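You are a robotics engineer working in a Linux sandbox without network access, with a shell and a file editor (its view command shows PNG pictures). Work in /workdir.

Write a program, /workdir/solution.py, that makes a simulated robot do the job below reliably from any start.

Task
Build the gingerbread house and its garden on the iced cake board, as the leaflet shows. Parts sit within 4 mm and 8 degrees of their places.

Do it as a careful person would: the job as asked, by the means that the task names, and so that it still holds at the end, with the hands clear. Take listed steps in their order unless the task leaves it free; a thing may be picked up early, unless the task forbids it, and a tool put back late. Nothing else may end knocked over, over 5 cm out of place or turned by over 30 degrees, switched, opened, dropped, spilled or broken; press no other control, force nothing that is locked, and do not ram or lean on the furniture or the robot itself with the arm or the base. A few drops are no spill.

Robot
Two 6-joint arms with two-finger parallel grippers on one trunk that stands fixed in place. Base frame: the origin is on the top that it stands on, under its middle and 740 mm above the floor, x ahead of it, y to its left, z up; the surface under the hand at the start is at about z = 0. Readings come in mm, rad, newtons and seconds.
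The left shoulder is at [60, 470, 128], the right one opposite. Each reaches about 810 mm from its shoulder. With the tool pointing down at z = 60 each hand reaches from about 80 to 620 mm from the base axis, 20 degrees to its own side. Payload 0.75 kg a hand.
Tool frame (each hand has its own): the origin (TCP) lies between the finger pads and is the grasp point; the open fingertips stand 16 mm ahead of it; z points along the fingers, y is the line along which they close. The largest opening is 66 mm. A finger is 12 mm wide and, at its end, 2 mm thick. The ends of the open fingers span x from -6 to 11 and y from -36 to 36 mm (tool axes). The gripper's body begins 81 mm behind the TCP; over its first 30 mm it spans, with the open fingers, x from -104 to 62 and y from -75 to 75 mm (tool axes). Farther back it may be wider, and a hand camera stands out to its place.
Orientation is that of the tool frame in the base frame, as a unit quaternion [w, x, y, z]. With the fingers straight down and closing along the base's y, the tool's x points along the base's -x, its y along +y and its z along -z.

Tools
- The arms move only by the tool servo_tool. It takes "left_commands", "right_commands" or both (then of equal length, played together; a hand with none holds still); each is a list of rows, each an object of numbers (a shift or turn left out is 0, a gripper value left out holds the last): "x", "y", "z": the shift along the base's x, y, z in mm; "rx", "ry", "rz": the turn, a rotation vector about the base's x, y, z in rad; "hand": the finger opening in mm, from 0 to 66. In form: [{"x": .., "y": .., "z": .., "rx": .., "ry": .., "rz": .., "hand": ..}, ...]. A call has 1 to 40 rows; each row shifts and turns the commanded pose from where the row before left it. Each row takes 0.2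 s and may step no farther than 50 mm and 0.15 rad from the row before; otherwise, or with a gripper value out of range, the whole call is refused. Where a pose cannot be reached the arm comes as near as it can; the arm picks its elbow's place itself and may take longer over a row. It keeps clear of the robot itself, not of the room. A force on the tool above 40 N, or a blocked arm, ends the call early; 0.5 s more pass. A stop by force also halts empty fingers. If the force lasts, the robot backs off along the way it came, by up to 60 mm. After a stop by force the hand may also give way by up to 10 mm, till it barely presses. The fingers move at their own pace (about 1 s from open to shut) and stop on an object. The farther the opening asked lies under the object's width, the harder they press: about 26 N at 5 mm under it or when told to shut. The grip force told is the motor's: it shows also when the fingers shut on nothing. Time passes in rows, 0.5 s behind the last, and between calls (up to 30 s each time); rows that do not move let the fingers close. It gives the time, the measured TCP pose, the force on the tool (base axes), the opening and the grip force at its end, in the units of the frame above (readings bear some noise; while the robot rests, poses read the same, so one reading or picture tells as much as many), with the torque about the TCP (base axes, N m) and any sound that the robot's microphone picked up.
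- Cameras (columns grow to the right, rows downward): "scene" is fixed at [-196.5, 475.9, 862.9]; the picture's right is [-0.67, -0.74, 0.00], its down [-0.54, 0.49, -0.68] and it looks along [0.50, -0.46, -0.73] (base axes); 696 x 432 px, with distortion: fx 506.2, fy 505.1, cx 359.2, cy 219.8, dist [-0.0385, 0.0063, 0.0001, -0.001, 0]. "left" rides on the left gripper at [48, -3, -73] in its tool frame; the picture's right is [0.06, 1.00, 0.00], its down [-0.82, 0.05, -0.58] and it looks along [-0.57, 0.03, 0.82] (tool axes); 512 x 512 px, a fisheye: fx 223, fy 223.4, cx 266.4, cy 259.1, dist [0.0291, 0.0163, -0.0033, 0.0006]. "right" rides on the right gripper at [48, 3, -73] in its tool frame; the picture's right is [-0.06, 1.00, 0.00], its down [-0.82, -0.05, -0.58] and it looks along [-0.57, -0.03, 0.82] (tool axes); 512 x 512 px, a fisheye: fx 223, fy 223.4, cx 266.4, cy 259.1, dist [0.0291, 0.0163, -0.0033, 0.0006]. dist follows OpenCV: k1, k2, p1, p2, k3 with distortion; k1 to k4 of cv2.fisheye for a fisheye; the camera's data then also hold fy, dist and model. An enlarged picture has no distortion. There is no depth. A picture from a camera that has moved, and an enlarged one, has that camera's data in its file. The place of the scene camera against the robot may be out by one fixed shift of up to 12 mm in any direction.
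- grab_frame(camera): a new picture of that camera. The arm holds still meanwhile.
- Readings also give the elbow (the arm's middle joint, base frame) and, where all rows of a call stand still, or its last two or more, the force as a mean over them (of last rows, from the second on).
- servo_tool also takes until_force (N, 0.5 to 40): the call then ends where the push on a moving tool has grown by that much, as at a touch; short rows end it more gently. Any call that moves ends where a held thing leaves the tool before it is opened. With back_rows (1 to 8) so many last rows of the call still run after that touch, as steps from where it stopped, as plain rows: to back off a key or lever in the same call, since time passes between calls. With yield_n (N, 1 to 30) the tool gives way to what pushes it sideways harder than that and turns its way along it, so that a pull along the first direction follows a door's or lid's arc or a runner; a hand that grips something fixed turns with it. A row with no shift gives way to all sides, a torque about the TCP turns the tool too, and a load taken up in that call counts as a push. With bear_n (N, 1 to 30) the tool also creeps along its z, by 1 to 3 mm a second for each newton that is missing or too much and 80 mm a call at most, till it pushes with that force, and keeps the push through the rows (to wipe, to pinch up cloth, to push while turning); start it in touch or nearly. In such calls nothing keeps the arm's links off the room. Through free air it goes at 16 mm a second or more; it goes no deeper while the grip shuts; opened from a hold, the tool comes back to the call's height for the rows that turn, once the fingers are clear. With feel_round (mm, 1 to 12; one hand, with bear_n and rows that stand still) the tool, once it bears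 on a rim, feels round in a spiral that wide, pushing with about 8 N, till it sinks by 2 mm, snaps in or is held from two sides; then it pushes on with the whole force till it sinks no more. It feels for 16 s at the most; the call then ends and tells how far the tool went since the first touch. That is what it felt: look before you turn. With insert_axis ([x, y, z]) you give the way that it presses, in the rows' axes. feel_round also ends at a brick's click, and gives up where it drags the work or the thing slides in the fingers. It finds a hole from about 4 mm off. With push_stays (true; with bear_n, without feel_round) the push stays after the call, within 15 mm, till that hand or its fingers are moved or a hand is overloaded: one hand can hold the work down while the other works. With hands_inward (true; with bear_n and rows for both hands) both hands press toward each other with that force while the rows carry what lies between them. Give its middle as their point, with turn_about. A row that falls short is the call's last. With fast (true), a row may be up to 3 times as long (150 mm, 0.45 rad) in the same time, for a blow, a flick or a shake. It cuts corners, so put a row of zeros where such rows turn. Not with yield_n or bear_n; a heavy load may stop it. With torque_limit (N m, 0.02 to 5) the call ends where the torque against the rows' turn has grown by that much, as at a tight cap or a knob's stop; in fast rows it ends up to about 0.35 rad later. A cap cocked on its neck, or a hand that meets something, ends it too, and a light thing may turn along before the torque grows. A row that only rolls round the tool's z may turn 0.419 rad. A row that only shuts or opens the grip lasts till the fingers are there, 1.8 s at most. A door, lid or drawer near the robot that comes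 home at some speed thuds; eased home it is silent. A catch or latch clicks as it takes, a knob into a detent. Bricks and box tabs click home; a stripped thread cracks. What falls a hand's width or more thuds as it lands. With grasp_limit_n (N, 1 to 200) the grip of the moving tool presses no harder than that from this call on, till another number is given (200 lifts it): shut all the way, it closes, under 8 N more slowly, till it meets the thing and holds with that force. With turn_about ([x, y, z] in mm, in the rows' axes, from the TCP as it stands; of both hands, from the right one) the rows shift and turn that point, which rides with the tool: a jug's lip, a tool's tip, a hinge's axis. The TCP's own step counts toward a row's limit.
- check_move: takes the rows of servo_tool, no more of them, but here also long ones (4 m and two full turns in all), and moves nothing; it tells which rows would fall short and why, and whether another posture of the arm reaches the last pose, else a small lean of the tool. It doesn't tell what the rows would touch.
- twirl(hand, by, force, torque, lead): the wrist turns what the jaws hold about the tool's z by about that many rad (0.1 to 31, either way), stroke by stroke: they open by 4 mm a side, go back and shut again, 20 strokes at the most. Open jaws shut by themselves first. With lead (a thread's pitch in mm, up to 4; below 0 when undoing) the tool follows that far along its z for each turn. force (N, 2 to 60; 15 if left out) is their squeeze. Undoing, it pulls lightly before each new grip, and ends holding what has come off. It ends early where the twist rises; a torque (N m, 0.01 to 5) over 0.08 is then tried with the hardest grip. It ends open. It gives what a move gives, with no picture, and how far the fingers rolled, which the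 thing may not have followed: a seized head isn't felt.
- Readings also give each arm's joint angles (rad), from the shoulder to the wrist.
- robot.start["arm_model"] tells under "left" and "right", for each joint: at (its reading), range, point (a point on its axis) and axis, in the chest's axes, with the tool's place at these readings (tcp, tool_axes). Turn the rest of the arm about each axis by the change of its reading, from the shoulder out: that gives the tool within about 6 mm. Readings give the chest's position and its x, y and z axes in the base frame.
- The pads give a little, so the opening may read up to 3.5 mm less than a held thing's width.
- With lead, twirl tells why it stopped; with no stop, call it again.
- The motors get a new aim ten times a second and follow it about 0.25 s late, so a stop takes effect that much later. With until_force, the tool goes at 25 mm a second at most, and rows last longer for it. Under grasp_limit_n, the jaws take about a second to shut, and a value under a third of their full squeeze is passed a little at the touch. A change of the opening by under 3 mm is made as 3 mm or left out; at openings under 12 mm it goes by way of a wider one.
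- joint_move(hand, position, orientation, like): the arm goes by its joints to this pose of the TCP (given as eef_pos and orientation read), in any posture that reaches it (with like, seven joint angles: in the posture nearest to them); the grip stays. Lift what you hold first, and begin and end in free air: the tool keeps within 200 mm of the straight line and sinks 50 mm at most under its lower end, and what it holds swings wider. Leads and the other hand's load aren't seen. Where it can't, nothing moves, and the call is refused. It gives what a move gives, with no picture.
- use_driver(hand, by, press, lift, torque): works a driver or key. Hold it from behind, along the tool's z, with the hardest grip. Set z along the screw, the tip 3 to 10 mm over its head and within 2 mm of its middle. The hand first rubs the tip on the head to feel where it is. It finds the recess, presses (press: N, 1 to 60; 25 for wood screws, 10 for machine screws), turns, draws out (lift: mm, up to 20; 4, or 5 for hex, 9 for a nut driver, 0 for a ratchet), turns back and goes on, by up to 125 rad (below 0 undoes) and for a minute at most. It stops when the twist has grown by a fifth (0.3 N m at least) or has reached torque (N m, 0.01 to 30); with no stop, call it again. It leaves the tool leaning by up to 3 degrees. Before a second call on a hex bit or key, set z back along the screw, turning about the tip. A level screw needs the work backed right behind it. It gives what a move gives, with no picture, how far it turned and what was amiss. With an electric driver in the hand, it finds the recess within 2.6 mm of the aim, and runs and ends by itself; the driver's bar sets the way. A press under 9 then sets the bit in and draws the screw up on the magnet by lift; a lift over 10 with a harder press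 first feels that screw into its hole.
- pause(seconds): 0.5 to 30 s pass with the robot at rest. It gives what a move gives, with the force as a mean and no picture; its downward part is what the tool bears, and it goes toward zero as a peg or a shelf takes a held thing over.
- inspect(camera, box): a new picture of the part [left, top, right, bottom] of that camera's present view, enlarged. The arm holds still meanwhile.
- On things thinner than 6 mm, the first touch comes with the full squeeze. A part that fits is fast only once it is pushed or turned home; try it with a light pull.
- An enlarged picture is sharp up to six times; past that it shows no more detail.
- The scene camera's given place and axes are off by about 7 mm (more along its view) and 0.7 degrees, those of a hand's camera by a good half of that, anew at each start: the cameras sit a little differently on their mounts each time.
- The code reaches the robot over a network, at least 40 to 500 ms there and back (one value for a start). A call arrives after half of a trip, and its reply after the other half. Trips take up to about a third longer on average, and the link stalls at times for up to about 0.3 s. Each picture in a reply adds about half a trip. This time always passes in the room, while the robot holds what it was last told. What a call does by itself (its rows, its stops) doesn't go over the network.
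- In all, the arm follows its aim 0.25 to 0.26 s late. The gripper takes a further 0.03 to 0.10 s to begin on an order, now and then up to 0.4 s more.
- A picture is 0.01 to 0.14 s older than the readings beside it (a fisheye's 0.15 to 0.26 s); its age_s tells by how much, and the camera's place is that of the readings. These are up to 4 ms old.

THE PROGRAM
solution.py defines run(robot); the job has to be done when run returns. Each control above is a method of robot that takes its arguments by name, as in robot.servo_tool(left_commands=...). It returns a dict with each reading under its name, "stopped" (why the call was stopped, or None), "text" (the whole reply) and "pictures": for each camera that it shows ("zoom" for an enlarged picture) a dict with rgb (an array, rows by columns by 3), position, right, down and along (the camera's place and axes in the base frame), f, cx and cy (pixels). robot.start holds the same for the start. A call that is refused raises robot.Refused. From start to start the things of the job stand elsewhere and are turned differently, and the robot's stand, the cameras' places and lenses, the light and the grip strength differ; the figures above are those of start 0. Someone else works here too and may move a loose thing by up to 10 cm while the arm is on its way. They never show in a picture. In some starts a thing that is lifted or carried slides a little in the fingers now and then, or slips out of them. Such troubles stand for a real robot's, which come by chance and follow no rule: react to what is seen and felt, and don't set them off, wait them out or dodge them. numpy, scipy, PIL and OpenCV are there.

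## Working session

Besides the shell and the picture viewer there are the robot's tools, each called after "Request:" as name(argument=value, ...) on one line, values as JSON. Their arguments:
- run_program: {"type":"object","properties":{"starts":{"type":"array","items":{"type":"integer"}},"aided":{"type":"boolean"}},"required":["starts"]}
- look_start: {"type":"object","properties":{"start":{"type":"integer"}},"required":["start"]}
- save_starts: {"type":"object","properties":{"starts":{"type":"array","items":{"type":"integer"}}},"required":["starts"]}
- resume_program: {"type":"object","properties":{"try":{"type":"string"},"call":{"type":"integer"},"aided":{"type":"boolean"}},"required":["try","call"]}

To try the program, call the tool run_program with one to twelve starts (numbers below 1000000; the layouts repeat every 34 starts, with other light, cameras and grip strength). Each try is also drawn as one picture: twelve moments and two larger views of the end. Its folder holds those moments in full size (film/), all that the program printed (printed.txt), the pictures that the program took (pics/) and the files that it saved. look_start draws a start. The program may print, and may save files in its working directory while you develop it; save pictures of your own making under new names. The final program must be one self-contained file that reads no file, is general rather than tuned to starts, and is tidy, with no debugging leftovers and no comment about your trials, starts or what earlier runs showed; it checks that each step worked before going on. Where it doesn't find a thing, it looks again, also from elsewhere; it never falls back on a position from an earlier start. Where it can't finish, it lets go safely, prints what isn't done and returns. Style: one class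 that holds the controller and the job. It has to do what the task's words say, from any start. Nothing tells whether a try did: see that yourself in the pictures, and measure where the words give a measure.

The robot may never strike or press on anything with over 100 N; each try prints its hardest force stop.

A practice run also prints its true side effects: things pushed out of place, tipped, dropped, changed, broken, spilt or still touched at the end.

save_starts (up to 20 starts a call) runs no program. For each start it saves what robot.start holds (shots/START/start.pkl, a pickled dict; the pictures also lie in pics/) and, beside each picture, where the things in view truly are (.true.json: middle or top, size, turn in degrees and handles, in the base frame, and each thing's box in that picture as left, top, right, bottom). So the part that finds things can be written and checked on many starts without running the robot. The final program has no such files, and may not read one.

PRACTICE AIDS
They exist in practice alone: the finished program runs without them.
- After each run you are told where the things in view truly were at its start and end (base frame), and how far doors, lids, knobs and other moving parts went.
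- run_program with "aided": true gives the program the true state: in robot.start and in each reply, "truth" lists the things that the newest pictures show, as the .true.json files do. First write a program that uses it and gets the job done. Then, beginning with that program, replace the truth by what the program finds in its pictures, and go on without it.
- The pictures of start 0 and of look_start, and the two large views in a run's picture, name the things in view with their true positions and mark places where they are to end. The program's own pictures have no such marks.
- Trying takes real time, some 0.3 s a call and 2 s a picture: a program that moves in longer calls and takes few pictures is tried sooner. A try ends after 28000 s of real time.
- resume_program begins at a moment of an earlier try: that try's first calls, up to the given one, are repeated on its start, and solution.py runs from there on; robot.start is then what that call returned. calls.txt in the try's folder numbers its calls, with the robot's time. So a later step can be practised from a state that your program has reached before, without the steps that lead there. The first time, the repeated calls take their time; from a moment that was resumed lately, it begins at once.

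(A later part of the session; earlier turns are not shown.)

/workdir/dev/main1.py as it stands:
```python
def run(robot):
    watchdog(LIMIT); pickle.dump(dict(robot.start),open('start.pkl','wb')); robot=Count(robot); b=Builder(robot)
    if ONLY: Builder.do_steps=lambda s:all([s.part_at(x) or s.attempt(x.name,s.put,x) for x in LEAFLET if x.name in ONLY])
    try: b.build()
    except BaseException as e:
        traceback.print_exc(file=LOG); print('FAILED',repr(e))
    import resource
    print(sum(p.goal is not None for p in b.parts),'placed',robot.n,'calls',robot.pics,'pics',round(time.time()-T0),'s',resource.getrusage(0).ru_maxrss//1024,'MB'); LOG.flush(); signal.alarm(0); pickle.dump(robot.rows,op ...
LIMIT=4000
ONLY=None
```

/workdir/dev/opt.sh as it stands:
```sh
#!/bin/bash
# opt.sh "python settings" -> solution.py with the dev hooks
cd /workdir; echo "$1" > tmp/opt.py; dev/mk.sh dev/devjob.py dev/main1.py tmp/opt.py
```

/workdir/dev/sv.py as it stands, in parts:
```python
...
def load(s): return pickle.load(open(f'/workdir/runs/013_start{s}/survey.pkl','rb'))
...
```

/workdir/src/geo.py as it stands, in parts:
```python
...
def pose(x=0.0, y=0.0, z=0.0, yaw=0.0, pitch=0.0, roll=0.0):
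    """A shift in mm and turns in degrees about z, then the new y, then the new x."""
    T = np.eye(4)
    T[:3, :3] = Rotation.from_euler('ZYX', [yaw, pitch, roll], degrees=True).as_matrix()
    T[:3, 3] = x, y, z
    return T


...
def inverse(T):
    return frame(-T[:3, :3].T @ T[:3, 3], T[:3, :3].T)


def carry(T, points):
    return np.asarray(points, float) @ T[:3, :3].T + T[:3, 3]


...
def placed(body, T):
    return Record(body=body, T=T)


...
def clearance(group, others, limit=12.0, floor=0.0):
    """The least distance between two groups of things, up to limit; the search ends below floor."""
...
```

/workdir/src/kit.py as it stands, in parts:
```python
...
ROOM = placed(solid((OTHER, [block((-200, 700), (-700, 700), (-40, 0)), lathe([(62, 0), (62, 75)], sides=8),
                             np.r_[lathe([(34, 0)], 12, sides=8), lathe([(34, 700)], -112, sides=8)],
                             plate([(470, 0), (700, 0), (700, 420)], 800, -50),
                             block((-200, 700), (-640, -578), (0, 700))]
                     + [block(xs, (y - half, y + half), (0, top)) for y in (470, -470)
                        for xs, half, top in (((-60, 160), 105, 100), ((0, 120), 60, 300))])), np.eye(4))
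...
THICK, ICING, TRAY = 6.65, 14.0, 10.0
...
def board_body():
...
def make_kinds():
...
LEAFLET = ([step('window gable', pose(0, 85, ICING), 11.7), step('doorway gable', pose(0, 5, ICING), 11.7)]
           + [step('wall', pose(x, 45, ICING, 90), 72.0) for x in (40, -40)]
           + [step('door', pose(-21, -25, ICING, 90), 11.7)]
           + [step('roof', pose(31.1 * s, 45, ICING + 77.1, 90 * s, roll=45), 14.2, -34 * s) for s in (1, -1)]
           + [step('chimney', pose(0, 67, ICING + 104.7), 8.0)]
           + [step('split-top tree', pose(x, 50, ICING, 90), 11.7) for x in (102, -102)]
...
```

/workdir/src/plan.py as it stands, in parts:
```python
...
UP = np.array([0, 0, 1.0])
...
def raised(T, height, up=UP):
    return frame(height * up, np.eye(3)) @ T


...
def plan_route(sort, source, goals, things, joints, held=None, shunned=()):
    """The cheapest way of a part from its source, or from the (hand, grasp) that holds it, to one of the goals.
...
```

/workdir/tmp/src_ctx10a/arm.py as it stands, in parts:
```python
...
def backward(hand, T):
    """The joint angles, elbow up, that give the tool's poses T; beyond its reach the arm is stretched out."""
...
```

```bash
cd /workdir; cat src/find.py; cat dev/fake.py; cat dev/surveys.py
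```

```text
from kit import *
from world import *

# ---------------------------------------------------------------- finding things anywhere on the table
# The space over the table is cut into cells. Each colour's hull tells how many pictures show that colour at a cell.

CELL, CORNER, CELLS = 3.0, np.array([30.0, -570.0, 0.0]), np.array([150, 380, 46])


TRACE = [] #DEV


def cue(view, colour):
    """A colour's likeness with the gaps that icing, stripes and gloss leave in it closed, but not those that show wood."""
    if ('cue', colour) not in view.masks:
        r, g, b = np.moveaxis(view.rgb + 6, -1, 0)
        mask = np.float32(ramp(likeness(view, colour) * (ramp(np.log(r / g), 0.12, 0.3) if colour == STRIPED else 1), 0.1, 0.5))
        size = {BLUE: 3, WHITE: 1, GINGER: 9, YELLOW: 9}.get(colour, 5)
        closed = cv2.morphologyEx(mask, cv2.MORPH_CLOSE, cv2.getStructuringElement(cv2.MORPH_ELLIPSE, (size, size)))
        if colour in (GINGER, COCOA):
            closed = cv2.dilate(closed, np.ones((5, 5))) * ramp(cv2.blur(np.log(g * g / r / b), (2, 2)), 0.12, 0.02)
        view.masks['cue', colour] = np.float32(np.maximum(mask, closed) * (1 - cue(view, RED) if colour == GINGER else 1))
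    return view.masks['cue', colour]


def fixed(view):
    """A hand camera's picture, taken to lie where it now is believed to, with the cells that it shows beside the fingers."""
    fingers = cv2.dilate(np.uint8(likeness(view, BLACK) > 0.3), np.ones((7, 7), np.uint8))
    rows, columns = np.indices(fingers.shape) - np.array([view.cy, view.cx])[:, None, None]
    clear = ((rows < -60) | (fingers == 0)) & (rows < 85) & (np.hypot(rows, columns) < 250)
    layer = np.indices((1, *CELLS[1:])).reshape(3, -1).T * CELL + CORNER + CELL / 2
    cells, pixels = [], []
    for k in range(CELLS[0]):
        local = carry(inverse(view.T), layer + [k * CELL, 0, 0]).astype(np.float32)
        reach = np.linalg.norm(local, axis=1)
        near = np.nonzero((reach < 480) & (local[:, 2] > 0.43 * reach))[0]
        at = project(view, local[near]).round().astype(np.int32).clip(0, 511) @ np.int32([1, 512])
        shown = clear.ravel()[at]
        cells.append(np.int32(near[shown] + k * len(layer)))
        pixels.append(at[shown])
    return pinned(view, clear=clear, cells=np.concatenate(cells), pixels=np.concatenate(pixels), masks={})


def covered(view, things):
    """Which pixels some things cover."""
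    picture = np.zeros((512, 512), np.uint8)
    for thing in things:
        for cloud in thing.body.clouds:
            local = carry(inverse(view.T) @ thing.T, cloud)
            if (local[:, 2] > 0.1 * np.linalg.norm(local, axis=1)).all():
                cv2.fillConvexPoly(picture, cv2.convexHull((16 * project(view, local)).astype(np.int32)), 1, shift=4)
    return picture


def explain(views, things):
    """Marks the pixels that show known things."""
    for view in views:
        view.known = cv2.dilate(covered(view, things), np.ones((5, 5), np.uint8)) > 0


def hull(views, colour):
    """For each cell, how far the pictures agree that it has a colour; those in which known things hide it count little."""
    shown, seen = np.zeros(CELLS.prod(), np.float32), np.full(CELLS.prod(), 0.5, np.float32)
    for view in views:
        shown[view.cells] += (cue(view, colour) * np.where(view.known, 0.15, 1)).ravel()[view.pixels]
        seen[view.cells] += np.where(view.known, 0.3, 1).ravel()[view.pixels]
    return (shown / seen).reshape(CELLS) ** 2


def template(body, colours, T, floor, count=90):
    """For each colour, weighted points within a body's pieces of it and just around them; the body rests at T, over floor."""
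    rng, marks = np.random.default_rng(0), {}
    for colour in colours:
        own = solid((colour, [cloud for cloud, each in zip(body.clouds, body.colours) if each == colour]))
        points = own.middle + (own.half + 9) * rng.uniform(-1, 1, (int(np.prod(own.half + 9) / 3), 3))
        points = points[carry(T, points)[:, 2] > floor]
        apart = distances(own, points, 9)
        within, around = points[apart < -0.5][:count], points[(apart > 4) & (apart < 8)][:count]
        weights = np.repeat([1 / max(len(within), 1), -0.7 / len(around)], [len(within), len(around)])
        marks[colour] = carry(T, np.r_[within, around]), np.float32(weights)
    return marks


def sweep(hulls, marks, levels, yaws, area):
    """For each yaw, how well and where in an area a template best matches the hulls; it may stand on several levels."""
    middle = next(iter(marks.values()))[0].mean(0) * [1, 1, 0]
    strides, spots = np.array([CELLS[1] * CELLS[2], CELLS[2], 1]), np.argwhere(area)
    for yaw in yaws:
        scores = 0
        for colour, (points, weights) in marks.items():
            steps = np.floor(carry(pose(CELL / 2, CELL / 2, 0, yaw), points - middle) / CELL).astype(int) @ strides
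            cells = (spots @ strides[:2])[:, None] + steps
            scores += np.array([hulls[colour].take(cells + int(level / CELL), mode='clip') @ weights for level in levels])
        level, spot = np.unravel_index(scores.argmax(), scores.shape)
        yield scores.max(), pose(*CORNER[:2] + (spots[spot] + 0.5) * CELL, levels[level], yaw) @ pose(*-middle)


def find_board(views, body):
    """Where the board's blue rails and sockets show best in some pictures."""
    explain(views, [])
    shares = cv2.GaussianBlur(hull(views, BLUE), (0, 0), 0.8)
    blue = cv2.GaussianBlur(shares[:, :, int((ICING + 8) / CELL)], (0, 0), 30)
    marks = template(body, [BLUE], np.eye(4), ICING + 4, 150)
    return max(sweep({BLUE: shares}, marks, [0], range(0, 360, 3), blue > 0.75 * blue.max()), key=lambda match: match[0])[1]


def upright_or_flat(hulls, sorts, area, count=8):
    """The likeliest parts that stand or lie in an area of the hulls, each sort and way of resting in its different turns."""
    found = []
    for sort in sorts:
        for k, rest in enumerate(sort.rests):
            holder = sort.holder if k == 0 else None
            sort.templates[k] = sort.templates.get(k) or template(sort.far, sort.colours, rest, 13 if holder else 1)
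            yaws = range(0, 360 // len(sort.twins) if k == 0 else 360, 5)
            scores, poses = zip(*sweep(hulls, sort.templates[k], [TRAY] if holder else range(0, 13, 3), yaws, area))
            for j in np.argsort(scores)[::-1]:
                if scores[j] >= max(scores[(j + step) % len(scores)] for step in range(-8, 9)):
                    found.append(Record(score=scores[j] * (1.2 if k == 0 else 1), sort=sort, T=poses[j] @ rest, holder=holder))
    return sorted(found, key=lambda guess: -guess.score)[:count]


def tumbled(hulls, sort, area, count=8):
    """The likeliest poses of a part that has come to lie any way round, at any height, in an area of the hulls."""
    rng, marks = np.random.default_rng(0), template(sort.far, sort.colours, pose(*-sort.centre), -np.inf)
    mass = (hulls[sort.colours[0]][area] ** 3).ravel() + 1e-9
    cells = np.argwhere(np.broadcast_to(area[..., None], CELLS))
    turns = Rotation.random(20000, random_state=0)
    places = mass @ (CORNER + CELL * (cells + 0.5)) / mass.sum() + rng.normal(size=(len(turns), 3)) * 7
    for size in (8, 6, 4, 3, 2, 1.5):
        axes = turns.as_matrix().transpose(0, 2, 1)
        scores = ((sort.far.corners - sort.centre) @ axes[..., 2].T + places[:, 2]).min(0).clip(None, 0) / 30
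        for colour, (points, weights) in marks.items():
            at = ((points @ axes + (places - CORNER)[:, None]) / CELL).astype(np.int32).clip(0, CELLS - 1)
            scores += hulls[colour][at[..., 0], at[..., 1], at[..., 2]] @ weights
        kept = np.zeros(0, int)
        for k in np.argsort(-scores)[:1500]:
            if len(kept) < 12 * size and (np.einsum('nij,ij->n', axes[kept], axes[k]) < 2.8).all():
                kept = np.r_[kept, k]
        found = [Record(score=scores[k], sort=sort, T=frame(places[k], axes[k].T) @ pose(*-sort.centre), holder=None) for k in kept]
        kept = np.repeat(kept, 60)
        jolts = size * rng.normal(size=(len(kept), 6)) * (np.arange(len(kept)) % 60 > 0)[:, None]
        turns, places = Rotation.from_rotvec(jolts[:, 3:] / 45) * turns[kept], places[kept] + jolts[:, :3] / 2
    return found[:count]


def bodies_of(guess):
    return [placed(body, guess.T) for body in (guess.sort.far, guess.holder) if body]


def fit_guess(views, guess, known):
    """Moves a guessed part to where its outline best fits the pictures."""
    trial, part = on_trial(guess.sort.far, guess.T, spread(3, 3, 2, 1.5, 1.5, 3) if guess.holder else spread(4, 4, 4, 4, 4, 6))
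    pairs = [(view, part, [part] + bodies_of(guess)[1:] + known) for view in views
             if np.linalg.norm(view.T[:3, 3] - part.T[:3, 3]) < 480 and covered(view, [part])[view.clear].any()]
    shift(trial, search(trial, pairs, 300)[0])
    return weigh_guess(views, guess, T=part.T)


def weigh_guess(views, guess, **changes):
    """A changed guess, with a count of how many more pixels it explains than it contradicts."""
    guess = changed(guess, gain=0.0, **changes)
    things = bodies_of(guess)
    for view in views:
        rows, columns = np.nonzero(covered(view, things[:1]) & view.clear & ~view.known)
        if len(rows) and np.linalg.norm(view.T[:3, 3] - guess.T[:3, 3]) < 480:
            colours = first_met(things, view.T[:3, 3], unproject(view, np.c_[columns, rows]) @ view.T[:3, :3].T)[1]
            for colour in guess.sort.colours:
                guess.gain += (cue(view, colour)[rows, columns][colours == colour] - 0.4).sum()
    return guess


def best_guess(views, hulls, sorts, area, known, astray):
    """The part, of one of the sorts, that best explains what the pictures show in an area."""
    def best_of(guesses):
        return max(guesses, key=lambda guess: guess.gain)

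    best = best_of(fit_guess(views, guess, known) for guess in upright_or_flat(hulls, sorts, area))
    others = tumbled(hulls, astray, area) if any(sort is astray for sort in sorts) else []
    if best.sort.body.half[0] < 20:
        others += [changed(best, T=pose(*best.T[:3, 3], yaw) @ pose(*-best.T[:3, 3]) @ best.T) for yaw in range(0, 180, 30)]
    others = [fit_guess(views, fit_guess(views, guess, known), known) for guess in others]
    best = best_of([changed(best, gain=best.gain * (1.1 if best.holder else 1))] + others)
    return best_of(weigh_guess(views, best, sort=sort, T=best.T @ pose(yaw=yaw)) for sort in sorts for yaw in (0, 180))


def find_parts(views, wanted, known, astray=None):
    """Looks for one part of each sort in the list wanted, beside known things; gives those found, with their poses.

    Parts of the sort astray may lie any way round."""
    found = []
    for colour in (GINGER, GREEN, COCOA, STRIPED, YELLOW):
        left = [sort for sort in wanted if sort.colours[0] == colour]
        places = np.moveaxis(np.indices(CELLS[:2]), 0, -1)
        open_places = np.ones(CELLS[:2], bool)
        for _ in range(len(left) + 4):
            if not left:
                break
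            explain(views, known)
            hulls = {each: hull(views, each) for each in {each for sort in left for each in sort.colours}}
            mass = cv2.GaussianBlur((hulls[colour] ** 2).sum(2), (0, 0), 3) * open_places
            apart = CELL * np.linalg.norm(places - np.unravel_index(mass.argmax(), mass.shape), axis=-1)
            sorts = list({id(sort): sort for sort in left}.values())
            best = best_guess(views, hulls, sorts, apart < max(sort.body.half.max() for sort in sorts), known, astray)
            TRACE.append((colour, mass.max(), CORNER[:2] + CELL * np.array(np.unravel_index(mass.argmax(), mass.shape)), best)) #DEV
            if best.score > 0.15 and best.gain > 60:
                found.append(best)
                known = known + bodies_of(best)
                del left[[sort is best.sort for sort in left].index(True)]
            else:
                open_places &= apart > 30
        for view in views:
            view.masks.clear()
    return found
"""kinematic stand-in robot, no pictures of worth: only to catch hangs and crashes"""
import sys,pickle,signal,faulthandler,os
sys.path[:0]=['/workdir']
W='/workdir/tmp/fake'+sys.argv[1]; os.makedirs(W,exist_ok=True); os.chdir(W)
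faulthandler.dump_traceback_later(int(sys.argv[2]),exit=True)
import solution as S, numpy as np, json
from solution import *
s=int(sys.argv[1]); st=pickle.load(open(f'/workdir/shots/{s}/start.pkl','rb')); tr={}
for c in ('scene','left','right'):
    d=json.load(open(f'/workdir/shots/{s}/pics/000_{c}.true.json'))
    for t in (d if isinstance(d,list) else d['things']): tr[(t['name'],tuple(t['centre']))]=t
st['truth']=list(tr.values())
FR=float(sys.argv[3]) if len(sys.argv)>3 else 1.0
class R:
    Refused=EOFError; start=st
    def __init__(s): s.T={h:read_pose(st,h) for h in SIDE}; s.w={h:66. for h in SIDE}; s.M={h:inverse(s.T[h])@as_view(st['pictures'][h]).read for h in SIDE}
    def rub(s,h):
        if not hasattr(s,'q'): s.q={k:backward(k,read_pose(st,k)) for k in SIDE}
        c=backward(h,s.T[h]); a,b=friction_lag(h,c,1/.75*FR),friction_lag(h,c,-1/.75*FR); s.q[h]=np.clip(s.q[h],c+a,c+b)
    def real(s,h): s.rub(h); return forward(h,s.q[h])
    def reply(s):
        r={'stopped':None,'text':'','left_ft_force':0,'right_ft_force':0}
        for h in SIDE:
            x,y,z,w=Rotation.from_matrix(s.real(h)[:3,:3]).as_quat(); r.update({h+'_eef_pos':s.real(h)[:3,3],h+'_orientation':[w,x,y,z],h+'_width':s.w[h]})
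        return r
    def joint_move(s,hand,position,orientation,like): s.T[hand]=read_pose({'a_eef_pos':position,'a_orientation':orientation},'a'); return s.reply()
    def servo_tool(s,**k):
        for h in SIDE:
            for row in k.get(h+'_commands',[]): s.T[h]=nudged(s.T[h],np.array([row.get(a,0) for a in ROW_KEYS],float)); s.rub(h); s.w[h]=row.get('hand',s.w[h]) or S.LASTW[0]
        return s.reply()
    def grab_frame(s,camera,box=None):
        C=s.real(camera)@s.M[camera]; p=dict(st['pictures'][camera],position=C[:3,3],right=C[:3,0],down=C[:3,1],along=C[:3,2]); return {'pictures':{camera:p,'zoom':p},'stopped':None}
    inspect=grab_frame
S.snap=lambda *a:None; S.lead=lambda *a:(0,0); S.watchdog=lambda s:None; S.Builder.dump_survey=lambda *a:None
S.LASTW=[6]; _rf=S.Builder.reach_for
def rf(self,hand,part,grasp): S.LASTW[0]=grasp.width; return _rf(self,hand,part,grasp)
S.Builder.reach_for=rf
def measure(self,views,*things,least=0.4): return 0.9
S.Builder.measure=measure; S.white_in=lambda *a:np.ones(3)
tb=[t for t in st['truth'] if 'board' in t['name']][0]
S.find_board=lambda v,b:pose(*tb['centre'][:2],0,tb['yaw'])
def fp(views,wanted,known):
    out=[]; wanted=list(wanted); byname={}
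    for t in st['truth']+[dict(name='chimney',centre=[150,-200,0],yaw=20),dict(name='lollipop',centre=[285,-394,0],yaw=90)]:
        n=NAMES.get(t['name'],t['name']); k=S.KINDS.get(n)
        if k is not None and any(k is w for w in wanted):
            del wanted[[k is w for w in wanted].index(True)]
            T=pose(*t['centre'][:2],0 if n=='chimney' else 10 if n!='roof' else max(0,t['centre'][2]-12),t['yaw'])
            out.append(Record(sort=k,T=T@pose(-11) if n=='cane' else T,holder=k.holder,score=1,gain=1))
    return out
S.find_parts=fp; S.KINDS=make_kinds(); S.make_kinds=lambda:S.KINDS
S.fixed=lambda v:v
S.run(R())
"""surveys.py pkl... : find_parts again, errors against the truth (true parts matched by name and distance)"""
from sv import *
from find import *
import re
K=make_kinds(); nm={id(v):k for k,v in K.items()}
NAMES={'gingerbread wall':'wall','gingerbread roof':'roof','split-top tree biscuit':'split-top tree','pointed tree biscuit':'pointed tree','gingerbread fence':'fence','candy cane':'cane','chocolate door biscuit':'door'}
for a in sys.argv[1:]:
    D=pickle.load(open(a,'rb')); n=int(re.search(r'survey(\d+)',a)[1]); d=os.path.dirname(a)
    rows=pickle.load(open(d+'/rows.pkl','rb')); tr={}
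    for r in rows[max(0,n-70):n]:
        for t in r[2].get('truth') or []: tr[(t['name'],*np.round(np.array(t['centre'])/20))]=t
    V=[fixed(view(d)) for d in D['views']]
    known=[placed(board_body() if k=='board' else K[k].body,T) for k,T,f in D['things'] if f]
    t=time.time(); want=[K[k] for k,T,f in D['things'] if not f]; F=find_parts(V,want,known); out=[]
    for g in F:
        name=nm[id(g.sort)]; me=carry(g.T,g.sort.body.middle); c=[t for t in tr.values() if NAMES.get(t['name'],t['name'])==name]
        if c:
            t_=min(c,key=lambda t:np.linalg.norm(me-t['centre'])); per=360/len(g.sort.twins)
            e=np.linalg.norm(me-t_['centre']); y=(heading(g.T)-t_['yaw']+90)%180-90
            if e>7 or abs(y)>8 or name in('chimney',): out.append('%s %.0fmm %.0fdeg up%.2f g%d'%(name,e,y,g.T[2,2],g.gain))
        else: out.append('%s ? %s yaw%.0f up%.2f g%d'%(name,me.round(),heading(g.T),g.T[2,2],g.gain))
    print(a.split('/')[-2][-2:],n,'%d/%d %.0fs'%(len(F),len(want),time.time()-t),'; '.join(out),flush=True)
```

```bash
cd /workdir; cat src/vision.py; cat src/world.py; cat dev/mk.sh
```

```text
from geo import *

# ---------------------------------------------------------------- pictures

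BLUE, WHITE, GINGER, COCOA, GREEN, RED, YELLOW, STRIPED, BLACK, WOOD, OTHER = range(11)


def as_view(picture, tint=(1.0, 1.0, 1.0)):
    """A picture with its camera's lens and its pose as it was read, with the colour cast taken out."""
    axes = np.stack([picture['right'], picture['down'], picture['along']], 1)
    u, _, v = np.linalg.svd(axes)
    model = picture.get('model', 'pinhole')
    return Record(raw=np.asarray(picture['rgb']), rgb=np.asarray(picture['rgb'], np.float32) / np.float32(tint),
                  read=frame(picture['position'], u @ v), model=model, f=float(picture['f']),
                  fy=float(picture.get('fy', picture['f'])), cx=picture['cx'] - 0.5, cy=picture['cy'] - 0.5,
                  dist=np.array(picture.get('dist', [0.0] * 5), float), masks={})


def white_of(pixels):
    """The colour cast and brightness of a camera, from pixels of which the bright grey ones show white things."""
    pixels = np.asarray(pixels, float).reshape(-1, 3)
    pale = pixels[(pixels.min(1) > 90) & (pixels.max(1) < 1.3 * pixels.min(1))]
    unclipped = pale[pale.max(1) < 252]
    if len(unclipped) < 20:
        return np.ones(3)
    cast_of_light = np.median(unclipped / unclipped[:, 1:2], axis=0)
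    return cast_of_light * np.percentile(pale[:, 1], 70) / 215


def ramp(values, low, high):
    return np.clip((values - low) / (high - low), 0, 1)


def likeness(view, colour):
    """How much each pixel looks like one of the kit's colours, from 0 to 1."""
    if colour not in view.masks:
        r, g, b = np.moveaxis(cv2.GaussianBlur(view.rgb, (0, 0), 0.8) + 6, -1, 0)
        warm, deep, top = np.log(r / g), np.log(g / b), np.maximum(r, g)
        view.masks[colour] = {
            BLUE: lambda: ramp(-warm - deep, 0.09, 0.22) * ramp(b, 35, 50),
            WHITE: lambda: ramp(np.abs(warm + deep), 0.36, 0.2) * ramp(np.abs(warm), 0.2, 0.1) * ramp(g, 70, 100),
            GINGER: lambda: ramp(warm, 0.33, 0.48) * ramp(deep, 0.05, 0.2),
            COCOA: lambda: ramp(warm, 0.14, 0.28) * ramp(top, 150, 115) * ramp(warm - deep, -0.08, 0.06),
            GREEN: lambda: ramp(-warm, 0.03, 0.2) * ramp(deep, 0.1, 0.25),
            RED: lambda: ramp(warm - 1.5 * deep.clip(0), 0.18, 0.42) * ramp(r, 30, 45),
            YELLOW: lambda: ramp(deep - warm, 0.33, 0.6) * ramp(np.abs(warm - 0.25), 0.25, 0.15),
            STRIPED: lambda: ramp(deep, 0.24, 0.12) * ramp(top, 50, 70),
            BLACK: lambda: ramp(top, 85, 60) * ramp(np.abs(warm), 0.22, 0.14) * ramp(np.abs(deep), 0.3, 0.2),
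            WOOD: lambda: ramp(deep, 0.12, 0.24) * ramp(warm, -0.05, 0.03) * ramp(warm, 0.45, 0.33),
        }[colour]().astype(np.float32)
    return view.masks[colour]


def first_met(things, origin, rays):
    """Depth, colour and thing's number of what each ray meets first."""
    depth, colour, which = np.full(len(rays), np.inf), np.full(len(rays), OTHER), np.full(len(rays), -1)
    for k, thing in enumerate(things):
        d, piece = cast(thing.body, thing.T, origin, rays)
        nearer = d < depth
        depth[nearer], colour[nearer], which[nearer] = d[nearer], thing.body.colours[piece[nearer]], k
    return depth, colour, which


def white_in(view, thing, things):
    """The camera's white, from the pixels that show a thing's white pieces."""
    pixels = block(np.arange(40, 470, 4), np.arange(40, 470, 4), [0])[:, :2]
    _, colour, which = first_met(things, view.T[:3, 3], unproject(view, pixels) @ view.T[:3, :3].T)
    own = (colour == WHITE) & np.array([each is thing for each in things])[which]
    return white_of(view.raw[pixels[own, 1].astype(int), pixels[own, 0].astype(int)])


def outline(view, thing, things, spacing=4.0, margin=2.5):
    """Points on the visible outline of a thing, with their outward directions and the colours on both sides."""
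    eye = view.T[:3, 3]
    points, out, piece = rim(thing.body, thing.T, eye, spacing / view.f)
    world = carry(thing.T, points)
    local = carry(inverse(view.T), world)
    pixels = project(view, local)
    reach = np.linalg.norm(local, axis=1)
    height, width = view.rgb.shape[:2]
    keep = (local[:, 2] > 0.4 * reach) & (pixels > 3).all(1) & (pixels < [width - 4, height - 4]).all(1)
    points, out, piece, world, reach = points[keep], out[keep], piece[keep], world[keep], reach[keep]
    aside = out @ thing.T[:3, :3].T * (reach / view.f)[:, None]
    rays = unit(np.vstack([world, world - margin * aside, world + 0.3 * aside, world + margin * aside]) - eye)
    depth, colour, which = (a.reshape(4, -1) for a in first_met(things, eye, rays))
    own = thing.body.colours[piece]
    keep = (depth[0] > reach - 0.6) & (colour[1] == own) & (colour[2] == colour[3])
    keep &= depth[2:].min(0) > reach * (1 - 3 * margin / view.f) - 2
    keep &= (colour[2] != own) | (depth[2] > reach + 6)
    flip = (own == OTHER) & (colour[2] == RED) & (depth[2] < reach + 6)
    keep &= (own != OTHER) | flip
    return Record(view=view, thing=thing, points=points[keep], out=np.where(flip[:, None], -out, out)[keep],
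                  inside=np.where(flip, RED, own)[keep], outside=np.where(flip, OTHER, colour[2])[keep])


def in_picture(line):
    """Pixels and outward normals of an outline's points."""
    view = line.view
    T = inverse(view.T) @ line.thing.T
    local = carry(T, line.points)
    pixels = project(view, local)
    along = project(view, local + 0.1 * unit(np.cross(local, line.out @ T[:3, :3].T))) - pixels
    normals = unit(along[:, ::-1] * [1, -1])
    outward = project(view, local + 0.1 * line.out @ T[:3, :3].T) - pixels
    return pixels, normals * np.sign((normals * outward).sum(1))[:, None]


def find_edges(line, reach):
    """Looks along each outline point's normal, up to reach pixels, for the edge of its colour."""
    view, half = line.view, 3
    pixels, normals = in_picture(line)
    count = len(pixels)
    steps = np.arange(-reach - 2 * half, reach + 2 * half + 1)
    path = pixels[:, None] + steps[:, None] * normals[:, None]
    across = 1.2 * (normals[:, ::-1] * [1, -1])[:, None]
    rgb = sum(sample(view.rgb, path + k * across) for k in (-1, 0, 1)) / 3
    like = np.zeros(path.shape[:2], np.float32)
    for colour in np.unique(line.inside):
        like[line.inside == colour] = sample(likeness(view, colour), path[line.inside == colour])
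    dark = sample(likeness(view, BLACK), path)

    def sides(values):
        inner = sum(values[:, half - k:values.shape[1] - half - k] for k in range(1, half + 1)) / half
        return inner, sum(values[:, half + k:values.shape[1] - half + k] for k in range(1, half + 1)) / half

    inner, outer = sides(like)
    mix = rgb - 0.6 * rgb.mean(-1, keepdims=True)
    before, after = sides(mix)
    contrast = np.linalg.norm(before - after, axis=-1)
    step = np.minimum(inner, outer) * ramp(contrast, 2, 14)
    score = np.where((line.inside == line.outside)[:, None], step, inner - outer)
    score = np.where(((line.inside == WHITE) & (line.outside == OTHER))[:, None], np.maximum(score, 0.7 * step), score)
    score = np.nan_to_num(score * np.where((line.outside == BLACK)[:, None], 1, 1 - sides(dark)[1]))[:, half:-half]
    offsets = steps[2 * half:-2 * half]
    best = np.argmax(score * np.exp(-0.5 * (offsets / (reach + 1.0)) ** 2), axis=1)
    rows = np.arange(count)
    way = unit((before - after)[rows, best + half])
    slope = np.nan_to_num(-np.gradient((mix * way[:, None]).sum(-1), axis=1)).clip(0)
    slope = cv2.GaussianBlur(slope, (5, 1), 0.9) if count else slope
    near = best[:, None] + 2 * half + np.arange(-2, 3)
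    peak = near[rows, np.argmax(slope[rows[:, None], near], axis=1)]
    left, middle, right = (slope[rows, peak + k] for k in (-1, 0, 1))
    bend = 2 * middle - left - right
    line.found = (score[rows, best] > 0.35) & (middle >= left) & (middle >= right) & (bend > 1e-3)
    line.offsets = steps[peak] + 0.5 * (right - left) / np.maximum(bend, 1e-3)
    line.targets, line.normals = pixels + line.offsets[:, None] * normals, normals
    return line


def pixel_rates(view, world):
    """How the pixels of points move as the points move along the outer axes."""
    local = carry(inverse(view.T), world)
    return np.stack([project(view, local + 0.05 * axis) - project(view, local - 0.05 * axis)
                     for axis in view.T[:3, :3]], -1) / 0.1


def stencil(view, thing, things, widths=(2, 5, 9), limit=400):
    """Points just within and just around a thing's outline, with the colour that they have or lack."""
    line = outline(view, thing, things, spacing=3.0)
    keep = line.inside != line.outside
    eye, world = view.T[:3, 3], carry(thing.T, line.points[keep])
    aside = line.out[keep] @ thing.T[:3, :3].T * np.linalg.norm(world - eye, axis=1)[:, None] / view.f
    steps = np.r_[widths, np.negative(widths)]
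    points = (world + steps[:, None, None] * aside).reshape(-1, 3)
    colours, within = np.tile(line.inside[keep], len(steps)), np.repeat(steps < 0, len(world))
    met = first_met(things, eye, unit(points - eye))[1]
    chosen = np.nonzero((met == colours) == within)[0]
    chosen = np.random.default_rng(0).permutation(chosen)[:limit]
    within = within[chosen]
    weights = np.where(within, 1 / max(within.sum(), 8), -1 / max((~within).sum(), 8))
    return Record(view=view, points=points[chosen], colours=colours[chosen], weights=weights)


def agreement(marks, moved=None):
    """How well a stencil fits its picture, up to 1; moved holds its points for many poses."""
    pixels = project(marks.view, carry(inverse(marks.view.T), marks.points if moved is None else moved))
    total = np.zeros(pixels.shape[:-2])
    for colour in np.unique(marks.colours):
        own = marks.colours == colour
        total += np.nan_to_num(sample(likeness(marks.view, colour), pixels[..., own, :])) @ marks.weights[own]
    return total


def lead(view, thing, T, things):
    """Of the pixels that tell a thing at T from one where it is believed: how many more speak for T, and their count."""
    pixels = block(np.arange(4, 508, 3), np.arange(4, 508, 3), [0])[:, :2]
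    rays, eye = unproject(view, pixels) @ view.T[:3, :3].T, view.T[:3, 3]
    here, there = (np.isfinite(cast(thing.body, each, eye, rays)[0]) for each in (thing.T, T))
    pixels, rays = pixels[here | there].astype(int), rays[here | there]
    here, there = (first_met([each] + [other for other in things if other is not thing], eye, rays)[1]
                   for each in (thing, placed(thing.body, T)))
    colour = thing.body.colours[0]
    tells = (here == colour) != (there == colour)
    votes = np.where(there == colour, 1, -1) * (2 * likeness(view, colour)[pixels[:, 1], pixels[:, 0]] - 1)
    return votes[tells].sum(), tells.sum()
from vision import *
from arm import *

# ---------------------------------------------------------------- what the robot believes
# Arms, cameras and things form a tree of frames. One Kalman filter holds the errors of all of them.


def add_node(belief, parent, local, sigma=None, **more):
    """A new frame at local on its parent; with sigma, its pose is among the unknowns."""
    item = Record(parent=parent, local=local, slot=None, **more)
    if sigma is not None:
        item.slot = slice(len(belief.P), len(belief.P) + len(sigma))
        belief.P = block_diag(belief.P, np.diag(sigma ** 2))
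    belief.nodes.append(item)
    settle(belief)
    return item


def about(rates, lever):
    """Shifts and turns of a rigid body, taken at a point that lies lever away."""
    return np.vstack([rates[:3] + np.cross(rates[3:].T, lever).T, rates[3:]])


def settle(belief):
    """Works out each frame's pose T, and the rates at which it moves with the unknowns."""
    def depth(item):
        return 0 if item.parent is None else 1 + depth(item.parent)

    for item in sorted(belief.nodes, key=depth):
        item.rates = np.zeros((6, len(belief.P)))
        if hasattr(item, 'q'):
            shares = error_shares(item.hand, item.q)
            q = item.q + shares @ item.local
            item.T, item.rates[:, item.slot] = forward(item.hand, q), jacobian(item.hand, q) @ shares
            continue
        base = np.eye(4) if item.parent is None else item.parent.T
        item.T = base @ item.local
        if item.parent is not None:
            item.rates = about(item.parent.rates, item.T[:3, 3] - base[:3, 3])
        if item.slot is not None:
            item.rates[:3, item.slot][:, :3] = item.rates[3:, item.slot][:, 3:] = base[:3, :3]
    for view in belief.views:
        view.T = view.camera.T


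def shift(belief, step):
    for item in belief.nodes:
        if item.slot is not None:
            item.local = item.local + step[item.slot] if hasattr(item, 'q') else nudged(item.local, step[item.slot])
    settle(belief)


def remember(belief):
    return belief.P.copy(), [item.local for item in belief.nodes]


def recall(belief, memory):
    belief.P = memory[0].copy()
    for item, local in zip(belief.nodes, memory[1]):
        item.local = local
    settle(belief)


def loosen(belief, item, sigma, axes=np.eye(3), keep=1.0, pivot=(0, 0, 0)):
    """Adds doubt about a frame's pose along the given axes of its parent, with turns about pivot on the frame."""
    belief.P[item.slot] *= keep
    belief.P[:, item.slot] *= keep
    root = about(np.kron(np.eye(2), axes) * sigma, -item.local[:3, :3] @ pivot)
    belief.P[item.slot, item.slot] += root @ root.T


def reparent(belief, item, parent):
    """Hangs a frame on another parent, where it is; the doubt about it goes along."""
    base = np.eye(4) if parent is None else parent.T
    own = item.rates - (0 if parent is None else about(parent.rates, item.T[:3, 3] - base[:3, 3]))
    change = np.eye(len(belief.P))
    change[item.slot] = np.kron(np.eye(2), base[:3, :3].T) @ own
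    belief.P = change @ belief.P @ change.T
    item.parent, item.local = parent, inverse(base) @ item.T
    loosen(belief, item, spread(0.05, 0.05))
    settle(belief)


def relative_rates(view, thing, point):
    """How a thing moves against a camera with the unknowns, as a shift of point and a turn about it."""
    return about(thing.rates, point - thing.T[:3, 3]) - about(view.camera.rates, point - view.T[:3, 3])


def search(belief, pairs, tries=1200):
    """The likely change of the unknowns at which the outlines fit best, and that fit.

    Each of the pairs holds a view, a thing, and all the things that may hide it there."""
    stencils = [(stencil(*pair, limit=max(120, 400 // len(pairs))), pair[1]) for pair in pairs]
    stencils = [(marks, thing, marks.points.mean(0)) for marks, thing in stencils if len(marks.points) > 12]
    if not stencils:
        return np.zeros(len(belief.P)), 0.0
    rates = [relative_rates(marks.view, thing, centre) for marks, thing, centre in stencils]
    motion = 0
    for (marks, _, centre), rate in zip(stencils, rates):
        moves = pixel_rates(marks.view, marks.points)
        J = np.concatenate([moves, np.cross((marks.points - centre)[:, None], moves)], -1).reshape(-1, 6)
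        motion = motion + rate.T @ (J.T @ J) @ rate / len(marks.points) / len(stencils)
    root = np.linalg.cholesky(belief.P + 1e-12 * np.eye(len(belief.P)))
    sizes, ways = np.linalg.eigh(root.T @ motion @ root)
    sizes, ways = sizes[-6:].clip(0), root @ ways[:, -6:]
    rng = np.random.default_rng(1)
    pool = np.vstack([np.zeros(6), rng.normal(size=(int(np.clip(sizes.sum() * 6, 100, tries)), 6)) * 1.2])
    for pixels in (6.0, 4.0, 2.5, 1.5, 1.0, 0.7):
        fit = 0
        for (marks, _, centre), rate in zip(stencils, rates):
            steps = pool @ (rate @ ways).T
            turns = Rotation.from_rotvec(steps[:, 3:]).as_matrix().transpose(0, 2, 1)
            fit = fit + agreement(marks, (marks.points - centre) @ turns + (centre + steps[:, :3])[:, None])
        order = np.argsort(0.003 * (pool ** 2).sum(1) - fit / len(stencils))
        best, quality = pool[order[0]], fit[order[0]] / len(stencils)
        elite = pool[order[:int(6 * pixels) + 4]]
        scatter = 0.7 * rng.normal(size=(200, 6)) / np.sqrt(2 + sizes / pixels ** 2)
        pool = np.vstack([elite, elite[rng.integers(len(elite), size=200)] + scatter])
    return ways @ best, float(quality)


def misses(line):
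    """For the edges found on an outline: how they move as the thing shifts and turns, how far off they lie, and their noise."""
    view, normals = line.view, line.normals[line.found]
    points = carry(line.thing.T, line.points[line.found])
    local = carry(inverse(view.T), points)
    pull = np.einsum('nk,nkj->nj', normals, pixel_rates(view, points))
    return (np.c_[pull, np.cross(points - line.thing.T[:3, 3], pull)],
            ((line.targets[line.found] - project(view, local)) * normals).sum(1),
            0.6 ** 2 + (0.25 * view.f / np.linalg.norm(local, axis=1)) ** 2)


def evidence(belief, lines, scale, power):
    """The normal equations of the edges found, with those that lie far off weighed down."""
    H, g = np.zeros_like(belief.P), np.zeros(len(belief.P))
    for line in lines:
        if line.found.any():
            J, miss, noise = misses(line)
            weight = 1 / (1 + miss ** 2 / (scale ** 2 + noise / 3)) ** power / (noise + scale ** 2)
            rate = relative_rates(line.view, line.thing, line.thing.T[:3, 3])
            H += rate.T @ (J.T @ (J * weight[:, None])) @ rate
            g += rate.T @ (J.T @ (weight * miss))
    return H, g


def widening(line, axis, sigma):
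    """By what share a thing looks wider along an axis of its own than its outline, if it may also lie a little otherwise."""
    if line.found.sum() < 20:
        return 0.0
    J, miss, noise = misses(line)
    J = np.c_[J * spread(1, 1), sigma * (J[:, :3] @ line.thing.T[:3, :3] @ axis) * (line.points[line.found] @ axis)]
    step = np.zeros(7)
    for scale in (9, 4, 2, 1, 0, 0):
        weight = 1 / (noise + scale + 2 * (miss - J @ step) ** 2)
        step = np.linalg.solve(J.T @ (J * weight[:, None]) + np.eye(7), J.T @ (weight * miss))
    return sigma * step[6]


def refine(belief, pairs, moved):
    """Fits the unknowns, which have been moved from their prior, to the pairs' edges; gives the outlines."""
    for reach, scale, power in ((6, 2.5, 1), (4, 1.5, 1), (3, 0.8, 2), (2, 0.5, 2)):
        lines = [find_edges(outline(*pair), reach) for pair in pairs]
        for _ in range(3):
            H, g = evidence(belief, lines, scale, power)
            after = np.linalg.solve(np.eye(len(g)) + belief.P @ H, belief.P)
            step = after @ (g + H @ moved) - moved
            shift(belief, step)
            moved = moved + step
    belief.P = (after + after.T) / 2
    return lines


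def pinned(view, **more):
    """A picture that is taken to lie just where it now is believed to."""
    return changed(view, camera=Record(rates=np.zeros((6, 6))), **more)


def on_trial(body, T, sigma):
    """A belief of its own about one thing, to try a pose or a shape in pinned pictures; gives both."""
    trial = Record(P=np.zeros((0, 0)), nodes=[], views=[])
    return trial, add_node(trial, None, T, sigma, body=body)
#!/bin/bash
# mk.sh files... -> solution.py
cd /workdir; cat src/geo.py src/vision.py src/arm.py src/world.py src/kit.py src/plan.py $(ls src/find.py 2>/dev/null) src/job.py "$@" | grep -v -E '^from (geo|vision|arm|kit|find|plan|world|job) import' > solution.py
```

```bash
cd /workdir; sed -i 's/def fp(views,wanted,known):/def fp(views,wanted,known,astray=None):/; s#1/.75\*FR#1/.8*FR#g' dev/fake.py; dev/opt.sh "LIMIT=4500; ONLY=None"; (timeout 280 python3 dev/fake.py 3 270 2>&1 | tail -8) & (timeout 280 python3 dev/fake.py 11 270 2>&1 | tail -8); wait
```

```text
The house and its garden are built.
17 placed 1015 calls 249 pics 104 s 244 MB
The house and its garden are built.
17 placed 975 calls 243 pics 117 s 236 MB
```

```bash
cd /workdir; cp -r src tmp/src_ctx11a; ls -d runs/018_start69/survey* ; cd dev; (timeout 500 python3 surveys.py /workdir/runs/018_start68/survey82.pkl /workdir/runs/018_start81/survey78.pkl /workdir/runs/018_start87/survey75.pkl /workdir/runs/017_start44/survey76.pkl) & (timeout 500 python3 surveys.py /workdir/runs/018_start72/survey74.pkl /workdir/runs/018_start75/survey77.pkl /workdir/runs/017_start50/survey80.pkl /workdir/runs/017_start46/survey74.pkl); wait; cat plantest.py sv.py
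```

```text
runs/018_start69/survey1240.pkl
runs/018_start69/survey1266.pkl
runs/018_start69/survey1294.pkl
runs/018_start69/survey1326.pkl
runs/018_start69/survey73.pkl
runs/018_start69/survey894.pkl
runs/018_start69/survey920.pkl
runs/018_start69/survey948.pkl
runs/018_start69/survey980.pkl
68 82 17/17 27s chimney ? [ 249. -241.   28.] yaw-114 up1.00 g1762; lollipop ? [ 294. -444.   47.] yaw103 up1.00 g166
72 74 17/17 28s door 2mm 10deg up1.00 g546; chimney ? [ 204. -256.   29.] yaw37 up1.00 g1787; lollipop ? [ 286. -396.   46.] yaw96 up1.00 g236
81 78 17/17 34s roof 8mm 1deg up1.00 g11218; window gable 7mm 0deg up1.00 g5214; doorway gable 7mm 1deg up1.00 g4076; wall 8mm 1deg up1.00 g3417; chimney 4mm -4deg up1.00 g1747; cane 8mm 6deg up1.00 g392
75 77 17/17 34s chimney ? [ 161. -151.   23.] yaw107 up0.97 g1636; door 2mm 13deg up1.00 g432; lollipop ? [ 288. -395.   46.] yaw96 up1.00 g152
87 75 17/17 33s roof 8mm -0deg up1.00 g12677; window gable 8mm -1deg up1.00 g4383; doorway gable 9mm -0deg up1.00 g5462; wall 9mm -0deg up1.00 g3661; wall 8mm -0deg up1.00 g3611; chimney ? [ 121. -259.   18.] yaw-110 up1.00 g1755; lollipop ? [ 285. -445.   47.] yaw88 up1.00 g223
50 80 17/17 34s chimney ? [ 116. -168.   18.] yaw31 up1.00 g874; door 6mm 10deg up1.00 g491
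44 76 17/17 31s door 2mm 8deg up1.00 g522; chimney ? [ 124. -144.   21.] yaw13 up1.00 g912; lollipop ? [ 282. -395.   48.] yaw92 up1.00 g257
46 74 17/17 31s roof 7mm -1deg up1.00 g11624; chimney ? [ 121. -221.   20.] yaw89 up1.00 g1077; door 6mm 9deg up1.00 g476; lollipop ? [ 279. -444.   47.] yaw89 up1.00 g288
from dv import *
from plan import *
K=make_kinds(); B=board_body()
NAMES={'gingerbread wall':'wall','gingerbread roof':'roof','split-top tree biscuit':'split-top tree','pointed tree biscuit':'pointed tree','gingerbread fence':'fence','candy cane':'cane','chocolate door biscuit':'door'}
def truth_of(s):
    out={}
    for c in ('scene','left','right'):
        f=f'/workdir/shots/{s}/pics/000_{c}.true.json'
        if not os.path.exists(f): continue
        d=json.load(open(f))
        for t in (d if isinstance(d,list) else d['things']): out[(t['name'],tuple(t['centre']))]=t
    return list(out.values())
def layout(s,rng):
    parts=[]; fixed=[ROOM]; board=None
    for t in truth_of(s):
        n=NAMES.get(t['name'],t['name']); T=pose(*t['centre'][:2],10 if n!='roof' else max(0,t['centre'][2]-12),t['yaw'])
        if 'board' in n: board=placed(B,pose(*t['centre'][:2],0,t['yaw'])); continue
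        if n not in K: continue
        if n=='cane': T=T@pose(-11); cy=T[1,3]
        parts.append(Record(name=n,body=K[n].body,T=T))
    parts.append(Record(name='lollipop',body=K['lollipop'].body,T=pose(285,cy-8,10,-90)))
    parts.append(Record(name='chimney',body=K['chimney'].body,T=pose(rng.uniform(140,220),cy+rng.uniform(40,130),10,rng.uniform(0,180))))
    for p in parts:
        h=K[p.name].holder
        if h: fixed.append(placed(solid((OTHER,[block((-h,h),(-9,9) if h not in(10,11) else (-h,h),(-10,12.5 if h not in (10,11) else 17))])),p.T))
    return board,parts,fixed
def tilt(T): return np.degrees(np.arccos(np.clip(-T[2,2],-1,1)))
if __name__=='__main__':
  for s in map(int,sys.argv[1:]):
    rng=np.random.default_rng(s); board,parts,fixed=layout(s,rng); off={h:np.radians(rng.normal(size=6)*1.5) for h in SIDE}
    joints=lambda h,T:backward(h,T)-off[h]; out=[]; t0=time.time(); done=[]
    for n,G,e in LEAFLET:
        c=[p for p in parts if p.name==n and not any(p is d for d in done)]
        if not c: out.append(n[:2]+':?'); continue
        p=c[0]; things=fixed+[board]+[q for q in parts if q is not p]
        goals=[(raised(board.T@G@tw,d),e+4-d,d/4) for tw in K[n].twins for d in ((0,4,8) if n=='pointed tree' else (0,))]
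        t=time.time(); r=plan_route(K[n],(p.T,22,0),goals,things,joints)
        out.append(n[:2]+':'+(''.join(l.hand[0] for l in r)+'%.0f/%.0f=%.0f'%(tilt(p.T@r[0].grasp.T),tilt(r[-1].end@r[-1].grasp.T),r[0].cost) if r else 'NONE')+('(%ds)'%(time.time()-t) if time.time()-t>4 else ''))
        p.T=board.T@G; done.append(p)
    print(s,board.T[:2,3],round(heading(board.T)),' '.join(out),'%.0fs'%(time.time()-t0))
from dv import *
from kit import *
RUNS=[38,39,40,41,42,43,44,45,46,47,48]
def load(s): return pickle.load(open(f'/workdir/runs/013_start{s}/survey.pkl','rb'))
def view(d,tint=None):
    tint=tint if tint is not None else d['tint'] if d['tint'] is not None else white_of(d['raw'])
    return Record(**{k:v for k,v in d.items()},rgb=d['raw'].astype(np.float32)/np.float32(tint),masks={})
```

```bash
cd /workdir; cat > dev/flatplan.py <<'E'
"""flatplan.py <survey pkl> [seed]: routes for parts that lie flat somewhere"""
from sv import *
from plan import *
K=make_kinds(); D=pickle.load(open(sys.argv[1],'rb')); rng=np.random.default_rng(int(sys.argv[2]) if len(sys.argv)>2 else 0)
board=placed(board_body(),[T for k,T,f in D['things'] if k=='board'][0])
parts=[Record(name=n,body=K[n].body,T=T) for n,T in D['found']]
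holders=[placed(K[p.name].holder,p.T) for p in parts if K[p.name].holder]
joints=lambda h,T:backward(h,T); done=[]; out=[]
def tilt(T): return np.degrees(np.arccos(np.clip(-T[2,2],-1,1)))
for st in LEAFLET:
    p=[p for p in parts if p.name==st.name and not any(p is d for d in done)][0]; sort=K[st.name]
    things=[ROOM,board]+holders+[q for q in parts if q is not p]
    for _ in range(500):
        rest=sort.rests[rng.integers(1,len(sort.rests))]
        x,y=rng.uniform(130,440),rng.uniform(-400,400); loc=carry(inverse(board.T),(x,y,0)); z=ICING if (np.abs(loc[:2])<(134,114)).all() else 0
        T=pose(x,y,z,rng.uniform(0,360))@rest; T=pose(*(np.array([x,y])-carry(T,sort.centre)[:2]))@T
        if clearance([placed(p.body,raised(T,3))],things,3,2.5)>=2.5: break
    shorts,up=(0,4,8) if st.name=='pointed tree' else (0,),board.T[:3,:3]@st.up
    goals=[(raised(board.T@st.place@tw,d,up),(st.depth+10-d)*up,d/4) for tw in sort.twins for d in shorts]
    t=time.time(); r=plan_route(sort,(T,28*UP),goals,things,joints)
    out.append(st.name[:4]+'(%d,%d,%d):'%(x,y,z)+(''.join(l.hand[0] for l in r)+'%.0f/%.0f=%.0f'%(tilt(T@r[0].grasp.T),tilt(r[-1].end@r[-1].grasp.T),r[0].cost) if r else 'NONE')+('(%ds)'%(time.time()-t) if time.time()-t>5 else ''))
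    p.T=board.T@st.place; done.append(p)
print(' '.join(out))
E
cd dev; (timeout 500 python3 flatplan.py /workdir/runs/018_start68/survey82.pkl 0; timeout 200 python3 flatplan.py /workdir/runs/018_start75/survey77.pkl 2) & (timeout 500 python3 flatplan.py /workdir/runs/018_start72/survey74.pkl 1; timeout 200 python3 flatplan.py /workdir/runs/018_start80/survey74.pkl 3); wait
```

```text
wind(154,-315,0):NONE door(140,-293,0):NONE wall(135,-268,0):NONE wall(176,-300,0):NONE door(203,-396,0):NONE roof(134,-289,0):rl38/32=21 roof(138,-234,0):NONE chim(377,-189,0):rlr0/0=18 spli(141,-308,0):NONE spli(312,153,0):lr0/15=18 poin(313,324,0):lr0/0=20 poin(287,375,0):lr0/0=20 fenc(235,335,0):NONE fenc(233,343,0):NONE loll(229,-376,0):NONE cane(145,124,0):lr0/0=16 cane(149,207,0):lr0/15=16
wind(131,-190,0):rl0/15=23 door(286,228,0):lr0/15=22 wall(140,-250,0):NONE wall(144,-260,0):NONE door(166,-111,0):rl0/15=16 roof(140,-56,0):rl7/15=26 roof(235,299,0):lr7/15=26 chim(155,341,0):l60/30=4 spli(166,-309,0):NONE spli(158,105,0):rl0/15=22 poin(139,245,0):NONE poin(428,116,14):lrl0/30=25 fenc(238,204,0):lr0/0=18 fenc(181,-178,0):rl0/0=18 loll(308,373,0):lrl1/30=24 cane(147,-91,0):rl0/0=16 cane(322,-199,0):NONE
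wind(179,-256,0):rl0/15=23 door(210,-381,0):NONE wall(164,-278,0):NONE wall(195,-310,0):NONE door(186,-236,0):rl0/15=16 roof(384,95,14):lr38/33=21 roof(252,276,0):lr7/15=25 chim(253,326,0):lr15/0=11 spli(228,-247,0):rl0/15=18 spli(321,-261,0):NONE poin(180,345,0):NONE poin(200,-278,0):NONE fenc(254,284,0):lrl0/0=21 fenc(305,389,0):lrl0/0=21(5s) loll(134,-325,0):NONE cane(260,343,0):lrl0/30=25 cane(178,-165,0):rl0/0=16
wind(286,261,0):lr0/0=23 door(144,-294,0):NONE wall(230,-355,0):NONE wall(294,227,0):lr0/15=22 door(197,-314,0):NONE roof(147,304,0):lr38/33=20 roof(167,196,0):lr7/15=26 chim(130,-62,0):r0/90=5 spli(222,-334,0):NONE spli(179,196,0):lr0/45=20 poin(224,300,0):lrlr0/0=33(8s) poin(135,-101,0):rl0/0=20 fenc(229,-318,0):NONE fenc(145,-279,0):NONE loll(269,190,0):lrl1/30=24 cane(285,264,0):lr0/0=16 cane(258,383,0):lr0/0=17
```

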